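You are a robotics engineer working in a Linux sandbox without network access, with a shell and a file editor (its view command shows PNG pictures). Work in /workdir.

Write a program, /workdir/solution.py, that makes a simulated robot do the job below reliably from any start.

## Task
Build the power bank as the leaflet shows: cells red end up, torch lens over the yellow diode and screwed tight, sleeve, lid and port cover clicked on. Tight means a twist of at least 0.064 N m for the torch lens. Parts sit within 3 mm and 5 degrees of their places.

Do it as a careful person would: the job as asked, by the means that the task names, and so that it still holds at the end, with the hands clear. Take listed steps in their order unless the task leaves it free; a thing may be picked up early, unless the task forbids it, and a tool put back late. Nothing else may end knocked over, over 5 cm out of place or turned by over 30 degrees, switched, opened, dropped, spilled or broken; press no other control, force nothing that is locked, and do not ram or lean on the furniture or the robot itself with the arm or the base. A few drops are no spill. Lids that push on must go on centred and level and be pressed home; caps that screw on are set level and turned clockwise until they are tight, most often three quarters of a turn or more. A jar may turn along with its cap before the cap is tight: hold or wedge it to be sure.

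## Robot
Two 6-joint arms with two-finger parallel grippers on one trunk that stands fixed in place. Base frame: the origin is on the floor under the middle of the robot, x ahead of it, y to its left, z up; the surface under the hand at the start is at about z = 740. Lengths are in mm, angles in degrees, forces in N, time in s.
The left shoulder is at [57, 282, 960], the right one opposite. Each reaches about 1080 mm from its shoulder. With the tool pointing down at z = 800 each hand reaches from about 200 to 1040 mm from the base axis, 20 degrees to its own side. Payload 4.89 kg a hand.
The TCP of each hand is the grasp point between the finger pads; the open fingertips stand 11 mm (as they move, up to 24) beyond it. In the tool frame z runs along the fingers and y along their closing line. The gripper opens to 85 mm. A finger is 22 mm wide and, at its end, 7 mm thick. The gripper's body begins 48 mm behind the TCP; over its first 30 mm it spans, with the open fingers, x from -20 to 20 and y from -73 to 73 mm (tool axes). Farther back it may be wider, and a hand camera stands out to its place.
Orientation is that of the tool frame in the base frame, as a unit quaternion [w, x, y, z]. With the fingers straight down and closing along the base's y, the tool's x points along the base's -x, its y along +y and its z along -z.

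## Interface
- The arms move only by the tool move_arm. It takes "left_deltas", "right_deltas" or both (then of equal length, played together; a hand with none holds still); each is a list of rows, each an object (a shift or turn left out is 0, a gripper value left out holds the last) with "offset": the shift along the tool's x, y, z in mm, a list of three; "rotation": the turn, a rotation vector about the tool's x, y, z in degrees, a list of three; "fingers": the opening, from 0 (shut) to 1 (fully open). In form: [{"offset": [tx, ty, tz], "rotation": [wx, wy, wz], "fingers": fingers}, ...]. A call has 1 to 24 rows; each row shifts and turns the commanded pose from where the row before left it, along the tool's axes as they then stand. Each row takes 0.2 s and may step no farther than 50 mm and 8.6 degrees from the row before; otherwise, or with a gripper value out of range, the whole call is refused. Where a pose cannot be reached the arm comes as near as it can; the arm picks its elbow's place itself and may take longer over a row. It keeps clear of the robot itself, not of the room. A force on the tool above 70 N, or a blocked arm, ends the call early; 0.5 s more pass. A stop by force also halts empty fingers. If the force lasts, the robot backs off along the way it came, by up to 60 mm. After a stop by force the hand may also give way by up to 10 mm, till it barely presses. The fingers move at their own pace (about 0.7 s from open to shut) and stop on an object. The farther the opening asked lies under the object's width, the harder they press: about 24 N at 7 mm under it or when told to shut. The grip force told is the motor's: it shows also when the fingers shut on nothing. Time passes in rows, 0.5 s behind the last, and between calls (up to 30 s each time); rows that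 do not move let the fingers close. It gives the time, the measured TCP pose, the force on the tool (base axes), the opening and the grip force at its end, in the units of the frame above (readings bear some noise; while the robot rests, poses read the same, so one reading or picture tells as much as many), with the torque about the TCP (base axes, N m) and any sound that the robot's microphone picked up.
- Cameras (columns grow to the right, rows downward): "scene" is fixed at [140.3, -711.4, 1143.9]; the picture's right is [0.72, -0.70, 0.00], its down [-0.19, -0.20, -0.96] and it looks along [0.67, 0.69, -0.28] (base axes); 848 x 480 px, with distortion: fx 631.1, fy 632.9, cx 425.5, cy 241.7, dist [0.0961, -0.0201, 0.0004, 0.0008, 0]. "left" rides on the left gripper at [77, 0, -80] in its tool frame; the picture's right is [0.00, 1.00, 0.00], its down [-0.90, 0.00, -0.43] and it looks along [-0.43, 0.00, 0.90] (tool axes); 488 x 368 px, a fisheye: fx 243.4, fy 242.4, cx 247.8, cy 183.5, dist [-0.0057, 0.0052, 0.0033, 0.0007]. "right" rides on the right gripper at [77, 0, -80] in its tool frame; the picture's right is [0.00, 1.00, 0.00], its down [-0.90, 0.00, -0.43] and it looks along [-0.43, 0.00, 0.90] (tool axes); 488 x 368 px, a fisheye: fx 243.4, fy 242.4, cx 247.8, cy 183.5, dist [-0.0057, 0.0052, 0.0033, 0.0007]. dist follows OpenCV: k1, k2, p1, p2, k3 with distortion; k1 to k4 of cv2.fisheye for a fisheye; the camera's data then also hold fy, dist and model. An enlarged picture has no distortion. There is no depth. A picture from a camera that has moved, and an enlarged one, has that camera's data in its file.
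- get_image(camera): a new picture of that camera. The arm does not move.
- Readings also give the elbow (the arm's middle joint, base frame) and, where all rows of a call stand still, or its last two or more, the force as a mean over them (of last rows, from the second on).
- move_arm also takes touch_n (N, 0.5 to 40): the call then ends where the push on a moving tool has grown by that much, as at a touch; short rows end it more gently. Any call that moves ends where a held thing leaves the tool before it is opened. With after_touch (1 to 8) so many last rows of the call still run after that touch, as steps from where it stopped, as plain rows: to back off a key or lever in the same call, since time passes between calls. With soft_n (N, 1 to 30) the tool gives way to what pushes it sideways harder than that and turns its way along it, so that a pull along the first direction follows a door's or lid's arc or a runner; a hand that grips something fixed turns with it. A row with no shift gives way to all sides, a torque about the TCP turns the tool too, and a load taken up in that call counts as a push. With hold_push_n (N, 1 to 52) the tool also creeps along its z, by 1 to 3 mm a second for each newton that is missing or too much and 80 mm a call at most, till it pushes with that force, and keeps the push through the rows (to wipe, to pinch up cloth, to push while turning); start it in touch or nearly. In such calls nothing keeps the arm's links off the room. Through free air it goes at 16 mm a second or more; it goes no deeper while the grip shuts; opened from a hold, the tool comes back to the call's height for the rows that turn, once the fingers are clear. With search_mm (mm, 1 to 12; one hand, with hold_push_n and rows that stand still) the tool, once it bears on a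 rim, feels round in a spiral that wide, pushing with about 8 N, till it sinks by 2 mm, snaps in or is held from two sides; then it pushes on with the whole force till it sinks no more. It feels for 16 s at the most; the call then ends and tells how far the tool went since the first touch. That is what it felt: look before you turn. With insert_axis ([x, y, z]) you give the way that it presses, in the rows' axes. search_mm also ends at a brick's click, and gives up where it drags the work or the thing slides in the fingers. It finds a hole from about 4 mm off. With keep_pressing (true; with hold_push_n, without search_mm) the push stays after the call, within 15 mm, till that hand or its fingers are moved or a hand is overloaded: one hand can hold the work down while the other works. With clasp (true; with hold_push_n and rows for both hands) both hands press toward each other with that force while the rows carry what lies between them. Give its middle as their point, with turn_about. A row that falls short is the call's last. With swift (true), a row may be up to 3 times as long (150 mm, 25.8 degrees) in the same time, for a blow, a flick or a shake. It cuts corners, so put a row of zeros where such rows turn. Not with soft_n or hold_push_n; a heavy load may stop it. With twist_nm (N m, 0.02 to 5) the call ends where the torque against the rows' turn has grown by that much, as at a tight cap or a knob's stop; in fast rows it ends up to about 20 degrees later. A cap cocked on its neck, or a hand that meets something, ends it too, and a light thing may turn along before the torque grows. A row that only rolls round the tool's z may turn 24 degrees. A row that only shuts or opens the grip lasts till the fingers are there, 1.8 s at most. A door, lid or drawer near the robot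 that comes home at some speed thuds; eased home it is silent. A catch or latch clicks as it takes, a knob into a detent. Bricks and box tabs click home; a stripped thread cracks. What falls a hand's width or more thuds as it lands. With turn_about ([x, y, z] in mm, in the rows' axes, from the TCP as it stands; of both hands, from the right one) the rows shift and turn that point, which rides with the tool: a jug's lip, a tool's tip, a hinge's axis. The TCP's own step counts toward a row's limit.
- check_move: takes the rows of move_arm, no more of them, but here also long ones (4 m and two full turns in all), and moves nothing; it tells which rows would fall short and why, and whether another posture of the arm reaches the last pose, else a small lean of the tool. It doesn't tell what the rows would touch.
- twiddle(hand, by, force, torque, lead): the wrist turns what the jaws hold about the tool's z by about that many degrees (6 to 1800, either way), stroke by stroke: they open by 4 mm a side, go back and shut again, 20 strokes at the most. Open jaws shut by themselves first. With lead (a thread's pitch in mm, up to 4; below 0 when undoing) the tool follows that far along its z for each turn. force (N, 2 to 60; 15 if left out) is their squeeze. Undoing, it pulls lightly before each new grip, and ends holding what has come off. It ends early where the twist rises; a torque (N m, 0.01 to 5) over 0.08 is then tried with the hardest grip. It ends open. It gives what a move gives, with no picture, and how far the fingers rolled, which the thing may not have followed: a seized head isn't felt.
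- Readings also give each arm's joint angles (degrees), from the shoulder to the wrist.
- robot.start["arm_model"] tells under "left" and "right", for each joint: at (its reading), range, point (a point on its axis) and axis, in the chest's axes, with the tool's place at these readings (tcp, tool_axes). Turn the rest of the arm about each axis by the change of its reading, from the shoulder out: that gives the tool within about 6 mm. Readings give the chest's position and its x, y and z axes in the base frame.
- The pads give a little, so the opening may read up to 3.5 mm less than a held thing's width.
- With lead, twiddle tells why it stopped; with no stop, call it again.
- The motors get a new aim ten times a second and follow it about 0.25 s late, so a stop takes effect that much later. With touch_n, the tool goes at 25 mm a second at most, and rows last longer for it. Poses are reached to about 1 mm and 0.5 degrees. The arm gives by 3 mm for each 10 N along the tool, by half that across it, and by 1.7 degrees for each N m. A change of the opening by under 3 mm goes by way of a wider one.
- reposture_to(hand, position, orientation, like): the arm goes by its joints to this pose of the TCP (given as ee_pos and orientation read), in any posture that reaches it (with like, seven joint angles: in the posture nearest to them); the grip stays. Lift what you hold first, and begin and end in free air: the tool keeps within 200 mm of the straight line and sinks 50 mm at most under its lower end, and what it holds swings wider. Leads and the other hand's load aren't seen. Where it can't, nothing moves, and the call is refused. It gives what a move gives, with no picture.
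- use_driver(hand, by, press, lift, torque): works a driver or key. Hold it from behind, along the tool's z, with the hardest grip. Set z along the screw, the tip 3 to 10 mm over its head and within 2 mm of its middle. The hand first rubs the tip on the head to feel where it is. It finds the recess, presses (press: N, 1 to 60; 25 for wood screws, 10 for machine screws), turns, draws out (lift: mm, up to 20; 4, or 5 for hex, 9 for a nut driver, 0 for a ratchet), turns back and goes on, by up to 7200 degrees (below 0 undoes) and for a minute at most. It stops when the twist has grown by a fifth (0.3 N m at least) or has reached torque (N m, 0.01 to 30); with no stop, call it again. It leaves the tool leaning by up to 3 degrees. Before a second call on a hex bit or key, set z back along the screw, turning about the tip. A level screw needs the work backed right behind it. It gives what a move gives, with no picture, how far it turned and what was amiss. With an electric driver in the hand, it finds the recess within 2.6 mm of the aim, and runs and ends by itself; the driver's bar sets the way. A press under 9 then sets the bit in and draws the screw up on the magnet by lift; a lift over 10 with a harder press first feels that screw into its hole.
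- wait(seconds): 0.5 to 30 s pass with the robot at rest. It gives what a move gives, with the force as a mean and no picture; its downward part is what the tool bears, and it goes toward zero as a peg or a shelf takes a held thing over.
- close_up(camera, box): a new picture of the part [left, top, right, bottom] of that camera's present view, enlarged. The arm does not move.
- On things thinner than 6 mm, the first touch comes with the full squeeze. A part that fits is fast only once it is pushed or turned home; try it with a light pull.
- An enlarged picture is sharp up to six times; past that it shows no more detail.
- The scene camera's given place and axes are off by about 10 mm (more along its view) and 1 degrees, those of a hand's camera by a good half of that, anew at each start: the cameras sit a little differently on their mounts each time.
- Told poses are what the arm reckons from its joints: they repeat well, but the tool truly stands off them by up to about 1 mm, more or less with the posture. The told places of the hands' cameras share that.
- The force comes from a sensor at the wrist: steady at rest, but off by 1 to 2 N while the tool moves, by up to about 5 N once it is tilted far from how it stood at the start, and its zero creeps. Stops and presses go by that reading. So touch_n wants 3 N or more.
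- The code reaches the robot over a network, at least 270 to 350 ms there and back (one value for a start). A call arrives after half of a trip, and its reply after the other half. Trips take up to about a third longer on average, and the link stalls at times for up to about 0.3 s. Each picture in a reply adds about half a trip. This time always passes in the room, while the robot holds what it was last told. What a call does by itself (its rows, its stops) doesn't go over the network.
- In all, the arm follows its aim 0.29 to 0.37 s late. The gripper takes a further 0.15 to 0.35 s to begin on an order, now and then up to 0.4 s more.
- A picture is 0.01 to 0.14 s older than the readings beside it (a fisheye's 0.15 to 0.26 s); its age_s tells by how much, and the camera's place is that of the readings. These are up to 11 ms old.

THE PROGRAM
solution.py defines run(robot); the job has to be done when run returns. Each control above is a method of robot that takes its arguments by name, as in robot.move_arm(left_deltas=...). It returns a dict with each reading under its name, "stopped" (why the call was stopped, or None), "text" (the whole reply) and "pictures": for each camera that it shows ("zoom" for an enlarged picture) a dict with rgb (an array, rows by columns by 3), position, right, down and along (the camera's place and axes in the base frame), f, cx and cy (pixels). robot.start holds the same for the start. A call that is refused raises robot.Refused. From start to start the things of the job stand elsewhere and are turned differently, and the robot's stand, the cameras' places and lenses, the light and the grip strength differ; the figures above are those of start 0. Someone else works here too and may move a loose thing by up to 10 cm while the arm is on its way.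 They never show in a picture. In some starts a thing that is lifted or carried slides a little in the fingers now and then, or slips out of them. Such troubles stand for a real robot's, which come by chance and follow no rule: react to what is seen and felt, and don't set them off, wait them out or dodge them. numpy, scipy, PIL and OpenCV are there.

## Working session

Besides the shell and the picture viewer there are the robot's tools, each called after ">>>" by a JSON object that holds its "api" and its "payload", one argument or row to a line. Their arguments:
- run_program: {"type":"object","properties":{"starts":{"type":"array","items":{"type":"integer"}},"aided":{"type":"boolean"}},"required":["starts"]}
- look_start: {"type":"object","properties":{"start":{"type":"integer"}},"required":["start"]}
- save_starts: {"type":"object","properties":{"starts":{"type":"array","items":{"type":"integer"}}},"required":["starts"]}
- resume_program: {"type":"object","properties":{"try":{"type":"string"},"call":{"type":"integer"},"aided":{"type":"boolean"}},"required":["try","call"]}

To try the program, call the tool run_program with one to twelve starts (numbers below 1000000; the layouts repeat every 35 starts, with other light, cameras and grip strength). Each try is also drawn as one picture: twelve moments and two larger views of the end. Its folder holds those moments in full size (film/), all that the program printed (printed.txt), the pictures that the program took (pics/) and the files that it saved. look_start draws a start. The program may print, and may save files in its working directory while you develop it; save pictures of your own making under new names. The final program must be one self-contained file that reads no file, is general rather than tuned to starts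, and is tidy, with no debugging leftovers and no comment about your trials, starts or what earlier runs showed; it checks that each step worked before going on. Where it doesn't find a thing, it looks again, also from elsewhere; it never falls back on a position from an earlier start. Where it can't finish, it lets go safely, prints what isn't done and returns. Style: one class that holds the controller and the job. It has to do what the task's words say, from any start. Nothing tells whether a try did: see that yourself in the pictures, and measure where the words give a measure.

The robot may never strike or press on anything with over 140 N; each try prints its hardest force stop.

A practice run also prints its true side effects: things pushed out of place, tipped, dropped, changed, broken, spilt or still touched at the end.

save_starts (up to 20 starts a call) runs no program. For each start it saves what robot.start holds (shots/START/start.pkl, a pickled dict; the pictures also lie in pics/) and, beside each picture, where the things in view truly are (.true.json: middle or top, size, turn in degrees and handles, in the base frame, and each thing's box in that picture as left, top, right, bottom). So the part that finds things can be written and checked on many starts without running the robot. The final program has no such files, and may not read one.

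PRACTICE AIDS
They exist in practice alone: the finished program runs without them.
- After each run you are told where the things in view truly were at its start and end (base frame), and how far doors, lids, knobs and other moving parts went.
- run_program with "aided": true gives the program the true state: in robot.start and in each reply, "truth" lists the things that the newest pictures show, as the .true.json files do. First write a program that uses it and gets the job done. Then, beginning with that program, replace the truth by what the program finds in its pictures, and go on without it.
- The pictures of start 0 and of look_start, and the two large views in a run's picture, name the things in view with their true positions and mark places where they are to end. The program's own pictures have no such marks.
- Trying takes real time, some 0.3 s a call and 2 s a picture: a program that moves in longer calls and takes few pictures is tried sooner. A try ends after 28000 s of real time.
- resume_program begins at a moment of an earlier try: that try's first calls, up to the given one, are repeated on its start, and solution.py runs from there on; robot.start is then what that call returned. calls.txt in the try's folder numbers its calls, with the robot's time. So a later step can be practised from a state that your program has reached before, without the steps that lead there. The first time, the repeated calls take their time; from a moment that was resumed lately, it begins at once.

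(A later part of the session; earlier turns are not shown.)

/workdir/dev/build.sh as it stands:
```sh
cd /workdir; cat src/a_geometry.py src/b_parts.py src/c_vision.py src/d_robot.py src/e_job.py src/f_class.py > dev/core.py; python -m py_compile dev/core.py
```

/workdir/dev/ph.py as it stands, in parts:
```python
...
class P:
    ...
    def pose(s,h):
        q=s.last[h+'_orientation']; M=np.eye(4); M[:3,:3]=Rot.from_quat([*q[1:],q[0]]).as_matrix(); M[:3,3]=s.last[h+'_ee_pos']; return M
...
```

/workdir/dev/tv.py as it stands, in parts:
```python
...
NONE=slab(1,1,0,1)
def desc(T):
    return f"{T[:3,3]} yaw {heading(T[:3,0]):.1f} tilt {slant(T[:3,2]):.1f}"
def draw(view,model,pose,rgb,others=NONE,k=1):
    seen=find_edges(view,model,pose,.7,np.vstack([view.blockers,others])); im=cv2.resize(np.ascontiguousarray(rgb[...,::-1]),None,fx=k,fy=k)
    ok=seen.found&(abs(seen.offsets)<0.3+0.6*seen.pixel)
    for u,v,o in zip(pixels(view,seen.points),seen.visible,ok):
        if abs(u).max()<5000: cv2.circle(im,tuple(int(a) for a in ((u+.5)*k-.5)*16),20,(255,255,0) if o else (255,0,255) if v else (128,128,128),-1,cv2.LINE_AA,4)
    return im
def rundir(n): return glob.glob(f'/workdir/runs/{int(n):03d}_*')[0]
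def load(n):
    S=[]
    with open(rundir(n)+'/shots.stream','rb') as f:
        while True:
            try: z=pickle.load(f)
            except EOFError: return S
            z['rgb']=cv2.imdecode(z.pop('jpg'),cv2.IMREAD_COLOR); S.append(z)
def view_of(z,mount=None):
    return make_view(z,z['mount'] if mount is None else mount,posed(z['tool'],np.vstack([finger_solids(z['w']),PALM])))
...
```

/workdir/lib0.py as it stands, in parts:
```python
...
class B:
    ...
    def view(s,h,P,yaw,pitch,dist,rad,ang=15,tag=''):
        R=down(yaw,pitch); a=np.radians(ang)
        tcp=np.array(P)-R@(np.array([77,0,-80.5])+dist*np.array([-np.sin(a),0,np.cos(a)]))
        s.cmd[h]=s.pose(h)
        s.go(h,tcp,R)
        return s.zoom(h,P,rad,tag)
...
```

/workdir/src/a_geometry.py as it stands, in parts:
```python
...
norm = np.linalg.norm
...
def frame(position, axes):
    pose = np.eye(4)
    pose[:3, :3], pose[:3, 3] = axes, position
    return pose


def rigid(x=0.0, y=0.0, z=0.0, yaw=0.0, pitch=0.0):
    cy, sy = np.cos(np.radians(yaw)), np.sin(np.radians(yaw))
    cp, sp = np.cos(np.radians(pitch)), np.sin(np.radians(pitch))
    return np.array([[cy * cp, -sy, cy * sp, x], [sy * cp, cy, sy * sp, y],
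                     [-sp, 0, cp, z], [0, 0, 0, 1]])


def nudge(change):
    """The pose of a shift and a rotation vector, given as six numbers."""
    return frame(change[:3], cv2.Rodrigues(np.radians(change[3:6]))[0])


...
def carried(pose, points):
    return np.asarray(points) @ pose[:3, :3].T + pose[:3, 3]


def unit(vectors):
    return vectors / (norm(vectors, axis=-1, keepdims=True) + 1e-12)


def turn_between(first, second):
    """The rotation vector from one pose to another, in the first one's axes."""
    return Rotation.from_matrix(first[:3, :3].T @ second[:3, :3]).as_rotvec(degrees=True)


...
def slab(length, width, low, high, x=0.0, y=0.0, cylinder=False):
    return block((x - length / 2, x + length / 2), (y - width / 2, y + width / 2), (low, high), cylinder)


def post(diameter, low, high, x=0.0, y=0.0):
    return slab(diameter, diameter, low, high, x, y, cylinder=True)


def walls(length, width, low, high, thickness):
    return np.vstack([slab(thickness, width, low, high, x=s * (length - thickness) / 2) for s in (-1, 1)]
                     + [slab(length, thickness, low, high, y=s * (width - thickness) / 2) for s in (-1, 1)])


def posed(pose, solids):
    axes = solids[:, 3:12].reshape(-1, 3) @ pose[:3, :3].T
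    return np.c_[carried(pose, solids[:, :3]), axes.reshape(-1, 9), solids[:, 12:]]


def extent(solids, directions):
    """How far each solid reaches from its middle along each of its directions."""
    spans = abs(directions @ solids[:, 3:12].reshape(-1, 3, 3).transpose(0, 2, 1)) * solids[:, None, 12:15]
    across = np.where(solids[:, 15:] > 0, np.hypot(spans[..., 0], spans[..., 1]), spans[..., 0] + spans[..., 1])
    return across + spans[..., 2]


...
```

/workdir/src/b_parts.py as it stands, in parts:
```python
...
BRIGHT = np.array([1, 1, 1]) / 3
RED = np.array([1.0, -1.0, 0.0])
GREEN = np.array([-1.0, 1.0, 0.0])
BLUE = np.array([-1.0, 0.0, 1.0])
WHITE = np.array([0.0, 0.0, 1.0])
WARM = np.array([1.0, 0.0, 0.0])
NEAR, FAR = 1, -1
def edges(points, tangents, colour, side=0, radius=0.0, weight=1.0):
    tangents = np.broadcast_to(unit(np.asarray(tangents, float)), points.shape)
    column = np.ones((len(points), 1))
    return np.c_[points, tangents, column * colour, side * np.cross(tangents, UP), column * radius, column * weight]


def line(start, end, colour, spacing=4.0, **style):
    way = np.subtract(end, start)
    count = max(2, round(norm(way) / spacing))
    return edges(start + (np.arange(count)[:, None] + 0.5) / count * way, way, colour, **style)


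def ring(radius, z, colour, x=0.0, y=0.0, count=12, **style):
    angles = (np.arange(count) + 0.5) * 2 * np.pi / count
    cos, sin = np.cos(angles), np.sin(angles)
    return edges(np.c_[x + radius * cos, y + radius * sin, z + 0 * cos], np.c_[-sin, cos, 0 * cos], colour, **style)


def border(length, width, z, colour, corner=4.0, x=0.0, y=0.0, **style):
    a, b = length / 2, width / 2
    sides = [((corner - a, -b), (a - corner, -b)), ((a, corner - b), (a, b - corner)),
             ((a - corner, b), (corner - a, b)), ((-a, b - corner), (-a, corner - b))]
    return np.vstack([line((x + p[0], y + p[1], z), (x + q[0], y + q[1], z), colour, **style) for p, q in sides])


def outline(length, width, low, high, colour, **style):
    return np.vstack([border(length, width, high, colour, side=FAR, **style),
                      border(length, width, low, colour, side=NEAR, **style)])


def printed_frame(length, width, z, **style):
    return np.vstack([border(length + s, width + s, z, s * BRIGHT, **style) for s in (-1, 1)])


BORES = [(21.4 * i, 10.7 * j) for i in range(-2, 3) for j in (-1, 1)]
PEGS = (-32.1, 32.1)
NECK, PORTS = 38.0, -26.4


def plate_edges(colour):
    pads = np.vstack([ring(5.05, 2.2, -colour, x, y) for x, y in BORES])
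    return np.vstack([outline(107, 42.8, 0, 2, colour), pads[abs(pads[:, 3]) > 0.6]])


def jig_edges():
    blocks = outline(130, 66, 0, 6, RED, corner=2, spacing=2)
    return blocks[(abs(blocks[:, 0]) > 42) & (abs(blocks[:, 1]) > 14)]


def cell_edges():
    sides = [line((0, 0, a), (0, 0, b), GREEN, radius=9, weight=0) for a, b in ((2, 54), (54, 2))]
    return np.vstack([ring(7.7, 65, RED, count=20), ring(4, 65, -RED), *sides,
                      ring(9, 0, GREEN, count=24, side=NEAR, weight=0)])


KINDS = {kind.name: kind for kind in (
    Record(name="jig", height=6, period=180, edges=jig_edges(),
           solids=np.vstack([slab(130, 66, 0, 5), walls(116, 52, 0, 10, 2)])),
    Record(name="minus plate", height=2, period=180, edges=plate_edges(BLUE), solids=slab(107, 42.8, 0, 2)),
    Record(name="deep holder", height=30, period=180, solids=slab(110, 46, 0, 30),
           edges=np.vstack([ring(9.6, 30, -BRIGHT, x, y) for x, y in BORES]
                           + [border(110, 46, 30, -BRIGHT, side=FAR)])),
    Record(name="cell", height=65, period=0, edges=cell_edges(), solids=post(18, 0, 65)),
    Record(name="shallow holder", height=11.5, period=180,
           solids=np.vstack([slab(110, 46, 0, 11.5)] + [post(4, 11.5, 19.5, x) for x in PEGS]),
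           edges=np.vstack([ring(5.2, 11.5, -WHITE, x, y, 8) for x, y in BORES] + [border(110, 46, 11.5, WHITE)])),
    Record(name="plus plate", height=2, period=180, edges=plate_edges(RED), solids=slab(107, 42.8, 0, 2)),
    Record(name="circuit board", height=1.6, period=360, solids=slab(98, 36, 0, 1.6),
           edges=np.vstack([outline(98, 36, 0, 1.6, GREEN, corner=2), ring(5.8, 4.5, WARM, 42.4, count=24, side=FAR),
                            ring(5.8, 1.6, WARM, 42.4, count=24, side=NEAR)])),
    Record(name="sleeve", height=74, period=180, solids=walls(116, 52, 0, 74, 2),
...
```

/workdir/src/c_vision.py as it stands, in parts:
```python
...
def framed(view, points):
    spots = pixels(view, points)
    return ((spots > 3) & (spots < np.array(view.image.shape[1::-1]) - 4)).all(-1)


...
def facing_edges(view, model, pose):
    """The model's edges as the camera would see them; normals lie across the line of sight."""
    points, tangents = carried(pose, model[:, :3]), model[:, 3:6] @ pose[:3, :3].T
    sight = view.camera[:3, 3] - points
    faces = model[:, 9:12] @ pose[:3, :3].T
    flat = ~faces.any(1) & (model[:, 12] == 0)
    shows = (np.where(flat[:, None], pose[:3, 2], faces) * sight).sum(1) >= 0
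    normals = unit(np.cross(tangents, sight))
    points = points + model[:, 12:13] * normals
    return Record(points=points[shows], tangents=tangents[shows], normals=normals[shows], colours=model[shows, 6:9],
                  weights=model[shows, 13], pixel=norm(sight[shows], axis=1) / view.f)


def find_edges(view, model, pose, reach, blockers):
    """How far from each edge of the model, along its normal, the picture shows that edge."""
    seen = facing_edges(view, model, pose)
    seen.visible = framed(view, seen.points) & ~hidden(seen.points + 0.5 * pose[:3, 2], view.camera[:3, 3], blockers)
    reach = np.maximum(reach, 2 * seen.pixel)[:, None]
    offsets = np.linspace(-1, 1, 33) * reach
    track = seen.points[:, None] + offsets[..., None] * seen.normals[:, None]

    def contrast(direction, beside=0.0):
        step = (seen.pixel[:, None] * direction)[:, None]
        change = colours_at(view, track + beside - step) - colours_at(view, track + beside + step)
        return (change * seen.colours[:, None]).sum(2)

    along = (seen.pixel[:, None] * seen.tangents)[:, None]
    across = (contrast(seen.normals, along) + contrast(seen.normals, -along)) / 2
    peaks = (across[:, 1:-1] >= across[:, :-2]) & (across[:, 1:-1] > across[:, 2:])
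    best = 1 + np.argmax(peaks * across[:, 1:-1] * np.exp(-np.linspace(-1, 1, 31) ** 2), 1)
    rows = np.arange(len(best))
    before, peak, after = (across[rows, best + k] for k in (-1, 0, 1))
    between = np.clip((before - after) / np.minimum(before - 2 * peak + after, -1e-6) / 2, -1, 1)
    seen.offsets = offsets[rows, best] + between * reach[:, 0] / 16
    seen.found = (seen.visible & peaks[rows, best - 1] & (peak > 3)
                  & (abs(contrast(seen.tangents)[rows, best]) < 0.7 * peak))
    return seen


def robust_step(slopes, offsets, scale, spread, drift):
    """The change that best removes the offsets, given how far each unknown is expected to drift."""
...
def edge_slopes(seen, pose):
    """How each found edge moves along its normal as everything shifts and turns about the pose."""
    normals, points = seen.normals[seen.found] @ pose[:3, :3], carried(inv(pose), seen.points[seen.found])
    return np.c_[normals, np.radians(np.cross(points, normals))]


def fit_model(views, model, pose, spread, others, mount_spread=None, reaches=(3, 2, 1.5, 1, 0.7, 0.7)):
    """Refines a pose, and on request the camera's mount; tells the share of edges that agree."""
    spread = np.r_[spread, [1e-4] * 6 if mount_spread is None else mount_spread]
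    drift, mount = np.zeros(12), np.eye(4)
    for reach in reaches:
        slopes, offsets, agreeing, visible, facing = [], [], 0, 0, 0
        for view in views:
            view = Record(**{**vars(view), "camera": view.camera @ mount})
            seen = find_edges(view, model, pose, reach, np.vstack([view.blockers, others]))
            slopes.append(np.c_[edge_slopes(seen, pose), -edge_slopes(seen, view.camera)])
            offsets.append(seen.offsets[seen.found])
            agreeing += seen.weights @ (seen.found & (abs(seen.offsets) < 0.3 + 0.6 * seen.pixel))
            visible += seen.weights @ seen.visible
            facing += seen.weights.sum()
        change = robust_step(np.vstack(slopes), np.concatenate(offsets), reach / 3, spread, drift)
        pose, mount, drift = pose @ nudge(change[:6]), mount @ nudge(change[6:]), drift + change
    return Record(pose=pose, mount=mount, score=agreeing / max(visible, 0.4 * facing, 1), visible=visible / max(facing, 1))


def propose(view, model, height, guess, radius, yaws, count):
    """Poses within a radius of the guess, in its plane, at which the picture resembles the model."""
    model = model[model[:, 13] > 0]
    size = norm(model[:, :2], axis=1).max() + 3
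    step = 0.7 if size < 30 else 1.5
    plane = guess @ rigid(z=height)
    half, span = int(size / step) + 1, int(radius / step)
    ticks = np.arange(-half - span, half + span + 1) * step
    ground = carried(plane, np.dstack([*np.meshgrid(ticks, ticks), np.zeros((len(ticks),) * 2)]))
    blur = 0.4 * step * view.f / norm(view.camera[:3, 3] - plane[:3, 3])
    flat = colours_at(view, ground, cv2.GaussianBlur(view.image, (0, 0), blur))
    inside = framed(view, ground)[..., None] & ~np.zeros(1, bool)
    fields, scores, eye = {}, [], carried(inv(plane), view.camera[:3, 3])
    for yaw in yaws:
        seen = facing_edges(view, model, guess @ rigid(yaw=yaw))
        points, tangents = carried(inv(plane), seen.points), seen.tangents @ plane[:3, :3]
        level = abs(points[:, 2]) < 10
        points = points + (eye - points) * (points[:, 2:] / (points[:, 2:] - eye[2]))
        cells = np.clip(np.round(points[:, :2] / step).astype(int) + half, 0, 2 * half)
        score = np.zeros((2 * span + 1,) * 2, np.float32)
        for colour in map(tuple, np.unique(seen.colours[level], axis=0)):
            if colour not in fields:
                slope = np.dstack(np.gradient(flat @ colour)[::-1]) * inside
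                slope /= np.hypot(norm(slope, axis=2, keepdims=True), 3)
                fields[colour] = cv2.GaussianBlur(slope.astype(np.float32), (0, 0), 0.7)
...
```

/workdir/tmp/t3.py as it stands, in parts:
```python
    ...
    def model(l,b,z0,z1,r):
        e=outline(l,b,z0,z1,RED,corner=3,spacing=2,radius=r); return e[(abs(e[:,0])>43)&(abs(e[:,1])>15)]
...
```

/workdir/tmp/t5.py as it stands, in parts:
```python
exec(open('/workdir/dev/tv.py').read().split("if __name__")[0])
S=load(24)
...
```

```bash
cd /workdir; python - <<'EOF'
import re
s=open('src/b_parts.py').read()
i=s.index('def printed_frame'); 
s=s[:i]+'''def printed_frame(length, width, z, **style):
    return np.vstack([border(length + s, width + s, z, s * BRIGHT, **style) for s in (-1, 1)])


BORES = [(21.4 * i, 10.7 * j) for j in (1, -1) for i in range(-2, 3)]
PEGS = (-32.1, 32.1)
NECK, PORTS = 38.0, -26.2


def plate_edges(colour):
    pads = np.vstack([ring(5.05, 2.2, -colour, x, y) for x, y in BORES])
    return [outline(107, 42.8, 0, 2, colour), pads[abs(pads[:, 3]) > 0.6]]


def jig_edges():
    blocks = outline(129.3, 64.75, 2.4, 6.6, RED, corner=1.5, spacing=2, radius=1)
    return [blocks[(abs(blocks[:, 0]) > 42) & (abs(blocks[:, 1]) > 14)]]


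def cell_top(x=0.0, y=0.0):
    return np.vstack([ring(7.3, 65.4, RED, x, y, 20), ring(3.75, 65.4, -RED, x, y)])


def kind(name, height, period, solids, *looks):
    """A kind of part: the turn after which it is the same again, its solids and its edges in one or more looks."""
    return Record(name=name, height=height, period=period, solids=np.vstack(solids),
                  looks=[Record(edges=np.vstack(look), solids=grown(np.vstack(solids), -1), height=height) for look in looks])


KINDS = {kind.name: kind for kind in (
    kind("jig", 7, 180, [slab(130, 66, 0, 5), walls(116, 52, 0, 10, 2)], jig_edges()),
    kind("minus plate", 2, 180, [slab(107, 42.8, 0, 2)], plate_edges(BLUE)),
    kind("deep holder", 30, 180, [slab(110, 46, 0, 30)],
         [ring(9.6, 30, -BRIGHT, x, y) for x, y in BORES] + [border(110, 46, 30, -BRIGHT, side=FAR)]),
    kind("cell", 65, 0, [post(18, 0, 65)],
         [cell_top(), ring(9, 0, GREEN, count=24, side=NEAR, weight=0)]
         + [line((0, 0, a), (0, 0, b), GREEN, radius=9, weight=0) for a, b in ((2, 54), (54, 2))]),
    kind("cell pack", 65, 180, [slab(104, 40, 0, 65)], [cell_top(x, y) for x, y in BORES]),
    kind("shallow holder", 11.5, 180, [slab(110, 46, 0, 11.5)] + [post(4, 11.5, 19.5, x) for x in PEGS],
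         [ring(5.2, 11.5, -WHITE, x, y, 8) for x, y in BORES] + [border(110, 46, 11.5, WHITE)]),
    kind("plus plate", 2, 180, [slab(107, 42.8, 0, 2)], plate_edges(RED)),
    kind("circuit board", 1.6, 360, [slab(98, 36, 0, 1.6), post(11.6, 1.6, 4.5, 42.4)],
         [outline(98, 36, 0, 1.6, GREEN, corner=2), ring(5.8, 4.5, WARM, 42.4, count=24, side=FAR),
          ring(5.8, 1.6, WARM, 42.4, count=24, side=NEAR)]),
    kind("sleeve", 74, 180, [walls(116, 52, 0, 74, 2)],
         [outline(116, 52, 0, 74, RED, corner=6), border(112, 48, 74, -WARM, corner=5)]),
    kind("lid", 14, 360, [slab(116, 52, 0, 14), post(14, 14, 20, NECK)],
         [border(115.9, 51.5, 13.5, -BRIGHT, corner=6, side=FAR), ring(6.9, 20.1, BRIGHT, NECK, count=20, side=FAR),
          printed_frame(27.9, 35, 14, x=-25.9)]
         + [printed_frame(12.3, 5.4, 14, x=-25.9, y=y, corner=1.5) for y in (-6.6, 6.6)]),
    kind("torch lens", 14, 0, [post(25, 0, 14)],
         [ring(9.4, 14, 3 * GREEN, count=24), ring(12.2, 13.5, BLUE + BRIGHT / 3, count=24, side=FAR)],
         [ring(11.7, 13.7, WHITE, count=24)]),
    kind("port cover", 3, 180, [slab(34, 26, 0, 3), slab(25, 13, 3, 12)], [outline(34, 26, 0, 3, RED, spacing=2)]),
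)}


'''
open('src/b_parts.py','w').write(s)
s=open('src/a_geometry.py').read()
s=s.replace('''def extent(solids, directions):''','''def grown(solids, margin):
    return np.c_[solids[:, :12], np.maximum(solids[:, 12:15] + margin, 0.01), solids[:, 15]]


def extent(solids, directions):''')
open('src/a_geometry.py','w').write(s)
s=open('src/c_vision.py').read()
s=s.replace('''    points, tangents = carried(pose, model[:, :3]), model[:, 3:6] @ pose[:3, :3].T
    sight = view.camera[:3, 3] - points
    faces = model[:, 9:12] @ pose[:3, :3].T
    flat = ~faces.any(1) & (model[:, 12] == 0)
    shows = (np.where(flat[:, None], pose[:3, 2], faces) * sight).sum(1) >= 0
    normals = unit(np.cross(tangents, sight))
    points = points + model[:, 12:13] * normals
    return Record(points=points[shows], tangents=tangents[shows], normals=normals[shows], colours=model[shows, 6:9],
                  weights=model[shows, 13], pixel=norm(sight[shows], axis=1) / view.f)
''','''    points, tangents, colours, faces, radii, weights = np.split(model.edges, [3, 6, 9, 12, 13], axis=1)
    points, tangents, faces = carried(pose, points), tangents @ pose[:3, :3].T, faces @ pose[:3, :3].T
    sight = view.camera[:3, 3] - points
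    shows = (np.where(faces.any(1, keepdims=True) | (radii > 0), faces, pose[:3, 2]) * sight).sum(1) >= 0
    normals = unit(np.cross(tangents, sight))
    return Record(points=(points + radii * normals)[shows], tangents=tangents[shows], normals=normals[shows],
                  colours=colours[shows], weights=weights[shows, 0], pixel=norm(sight[shows], axis=1) / view.f)
''')
s=s.replace('''    seen = facing_edges(view, model, pose)
    seen.visible =''','''    seen = facing_edges(view, model, pose)
    blockers = np.vstack([blockers, view.blockers, posed(pose, model.solids)])
    seen.visible =''')
s=s.replace("np.vstack([view.blockers, others]))\n            slopes","others)\n            slopes")
s=s.replace('''def propose(view, model, height, guess, radius, yaws, count):''','''def propose(view, model, guess, radius, yaws, count):''')
s=s.replace('''    model = model[model[:, 13] > 0]
    size = norm(model[:, :2], axis=1).max() + 3''','''    size = norm(model.edges[:, :2], axis=1).max() + 3''')
s=s.replace("guess @ rigid(z=height)","guess @ rigid(z=model.height)")
s=s.replace("inside = framed(view, ground)[..., None] & ~np.zeros(1, bool)","inside = framed(view, ground)[..., None]")
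s=s.replace("level = abs(points[:, 2]) < 10","level = (abs(points[:, 2]) < 10) & (seen.weights > 0)")
open('src/c_vision.py','w').write(s)
s=open('dev/tv.py').read()
s=s.replace("find_edges(view,model,pose,.7,np.vstack([view.blockers,others]))","find_edges(view,model,pose,.7,others)")
s=s.replace("def rundir","""def M(e,h=0): return Record(edges=e,solids=NONE-np.r_[0,0,999,[0]*13],height=h)
def dims(V,model,x,pose,free,others=NONE,dof=(0,1,5),solids=None):
    x=np.array(x,float); mk=lambda y:(M(model(*y)) if solids is None else Record(edges=model(*y),solids=solids))
    for it in range(6):
        J=[];R=[]
        for v in V:
            s=find_edges(v,mk(x),pose,1.5 if it<2 else .8,others); cols=[]
            if not s.found.any(): continue
            for k in free:
                y=x.copy(); y[k]+=1e-3; s2=facing_edges(v,mk(y),pose); cols.append((((s2.points-s.points)*s.normals).sum(1)/1e-3)[s.found])
            J.append(np.c_[np.array(cols).T.reshape(s.found.sum(),-1),edge_slopes(s,pose)[:,dof]]); R.append(s.offsets[s.found])
        J=np.vstack(J);R=np.concatenate(R); d=robust_step(J,R,.3,np.ones(J.shape[1])*5,np.zeros(J.shape[1])); x[list(free)]+=d[:len(free)]; c=np.zeros(6); c[list(dof)]=d[len(free):]; pose=pose@nudge(c)
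    print(x,desc(pose),'med',np.median(abs(R)).round(3),len(R)); return x,pose
def rundir""")
open('dev/tv.py','w').write(s)
EOF
sh dev/build.sh
cat > tmp/t6.py <<'EOF'
exec(open('/workdir/dev/tv.py').read().split("if __name__")[0])
S=load(24)
def calib(zs,model,pose,mount,sp=[5,5,.3,.05,.05,2]):
    V=[view_of(z,mount) for z in zs]
    f=fit_model(V,model,pose,sp,NONE,[5,5,5,1,1,1],reaches=(4,3,2,1.5,1,1,.7,.7,.7)); m=mount@f.mount
    print('   ',desc(f.pose),m[:3,3],turn_between(np.eye(4),m),round(f.score,2)); return f.pose,m
L=lambda n,i=0:KINDS[n].looks[i]
p,mr=calib(S[1:8],L('jig'),rigid(865.4,-44.6,748,-90),S[-1]['mount'])
p,ml=calib(S[8:15],L('jig'),rigid(865,-45,748,-90),S[-8]['mount'])
MM={'right':mr,'left':ml}
def old(r,idx): 
    Z=pickle.load(open(rundir(r)+'/shots.pkl','rb')); return [view_of({'w':85,**Z[i],'tool':frame(*Z[i]['tool']) if isinstance(Z[i]['tool'],tuple) else Z[i]['tool']},MM[Z[i]['hand']]) for i in idx]
def new(idx): return [view_of(S[i],MM[S[i]['hand']]) for i in idx]
if __name__=='__main__':
    def sleeve(l,b,z0,z,li,bi,zi): return np.vstack([outline(l,b,z0,z,RED,corner=6),border(li,bi,zi,-WARM,corner=5)])
    V=old(5,(33,34))+[v for v,z in zip(new(range(22,53)),S[22:53]) if z['hand']=='left']
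    dims(V,sleeve,[116,52,0,74,112,48,74],rigid(915,239,748,-90),range(7))
    def lens(r,z): return ring(r,z,WHITE,count=24)
    dims(new((16,18,23,24,25,26,35,38,39,40)),lens,[11.7,13.7],rigid(925,-300,748),(0,1),dof=(0,1))
    dims(old(5,(16,17,18))+old(11,(12,))+old(12,(6,7)),lens,[11.7,13.7],rigid(925,-300,748),(0,1),dof=(0,1))
    def lens2(r,z,r2,z2): return np.vstack([ring(r, z, 3 * GREEN, count=24), ring(r2, z2, BLUE + BRIGHT / 3, count=24, side=FAR)])
    dims(old(5,(16,17,18))+old(11,(12,))+old(12,(6,7)),lens2,[9.4,14,12.2,13.5],rigid(925,-300,748),(0,1,2,3),dof=(0,1))
    def cover(l,b,z0,z): return outline(l,b,z0,z,RED,spacing=2)
    dims(old(6,(4,5,6,7))+old(11,(6,))+old(12,(0,))+new((16,24,35,36)),cover,[34,26,0,3],rigid(941,-370,748,16),range(4),solids=L('port cover').solids)
    def deep(r,z,l,b,zz,px,py): return np.vstack([ring(r, z, -BRIGHT, x*px, y*py) for x, y in BORES] + [border(l, b, zz, -BRIGHT, side=FAR)])
    dims(new(range(15,53)),deep,[9.6,30,110,46,30,1,1],rigid(755,-356,748,93),range(7))
    def board(l,b,z0,z,x,r,zl): return np.vstack([outline(l, b, z0, z, GREEN, corner=2), ring(r, zl, WARM, x, count=24, side=FAR),ring(r, 1.6, WARM, x, count=24, side=NEAR)])
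    dims(new(range(15,53)),board,[98,36,0,1.6,42.4,5.8,4.5],rigid(925,-200,756,-90),range(7))
    def sh(r,z,l,b,zz): return np.vstack([ring(r, z, -WHITE, x, y, 8) for x, y in BORES] + [border(l, b, zz, WHITE)])
    dims(new(range(15,53)),sh,[5.2,11.5,110,46,11.5],rigid(634,-77,740,62.7),range(5))
EOF
python tmp/t6.py
```

```text
    [865.4  -44.6  748.23] yaw -90.0 tilt 0.0 [-7.8  -1.87 -3.09] [0.61 0.1  0.44] 0.99
    [864.8  -46.01 747.71] yaw -90.0 tilt 0.0 [-0.52 -2.86 -6.19] [ 0.43  0.71 -0.56] 0.97
[116.17  51.68   0.58  74.24 111.14  46.6   74.02] [914.84 238.95 748.  ] yaw -90.0 tilt 0.0 med 0.131 1289
[11.96 13.83] [ 925.65 -299.76  748.  ] yaw 0.0 tilt 0.0 med 0.256 239
[11.96 14.56] [ 925.53 -299.68  748.  ] yaw 0.0 tilt 0.0 med 0.154 139
[ 9.52 15.16 11.81 14.93] [ 925.56 -299.69  748.  ] yaw 0.0 tilt 0.0 med 0.132 206
[33.58 25.8   1.04  4.19] [ 941.54 -369.8   748.  ] yaw 16.2 tilt 0.0 med 0.118 410
[  9.27  30.9  110.57  46.03  30.06   1.01   1.01] [ 755.55 -355.95  748.  ] yaw 93.0 tilt 0.0 med 0.169 1219
[98.23 36.4   1.92  1.73 42.4   5.27  6.33] [ 925.47 -199.93  756.  ] yaw -89.8 tilt 0.0 med 0.217 919
[  4.91  12.14 110.23  46.13  11.61] [634.21 -76.7  740.  ] yaw 62.6 tilt 0.0 med 0.269 1097
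```

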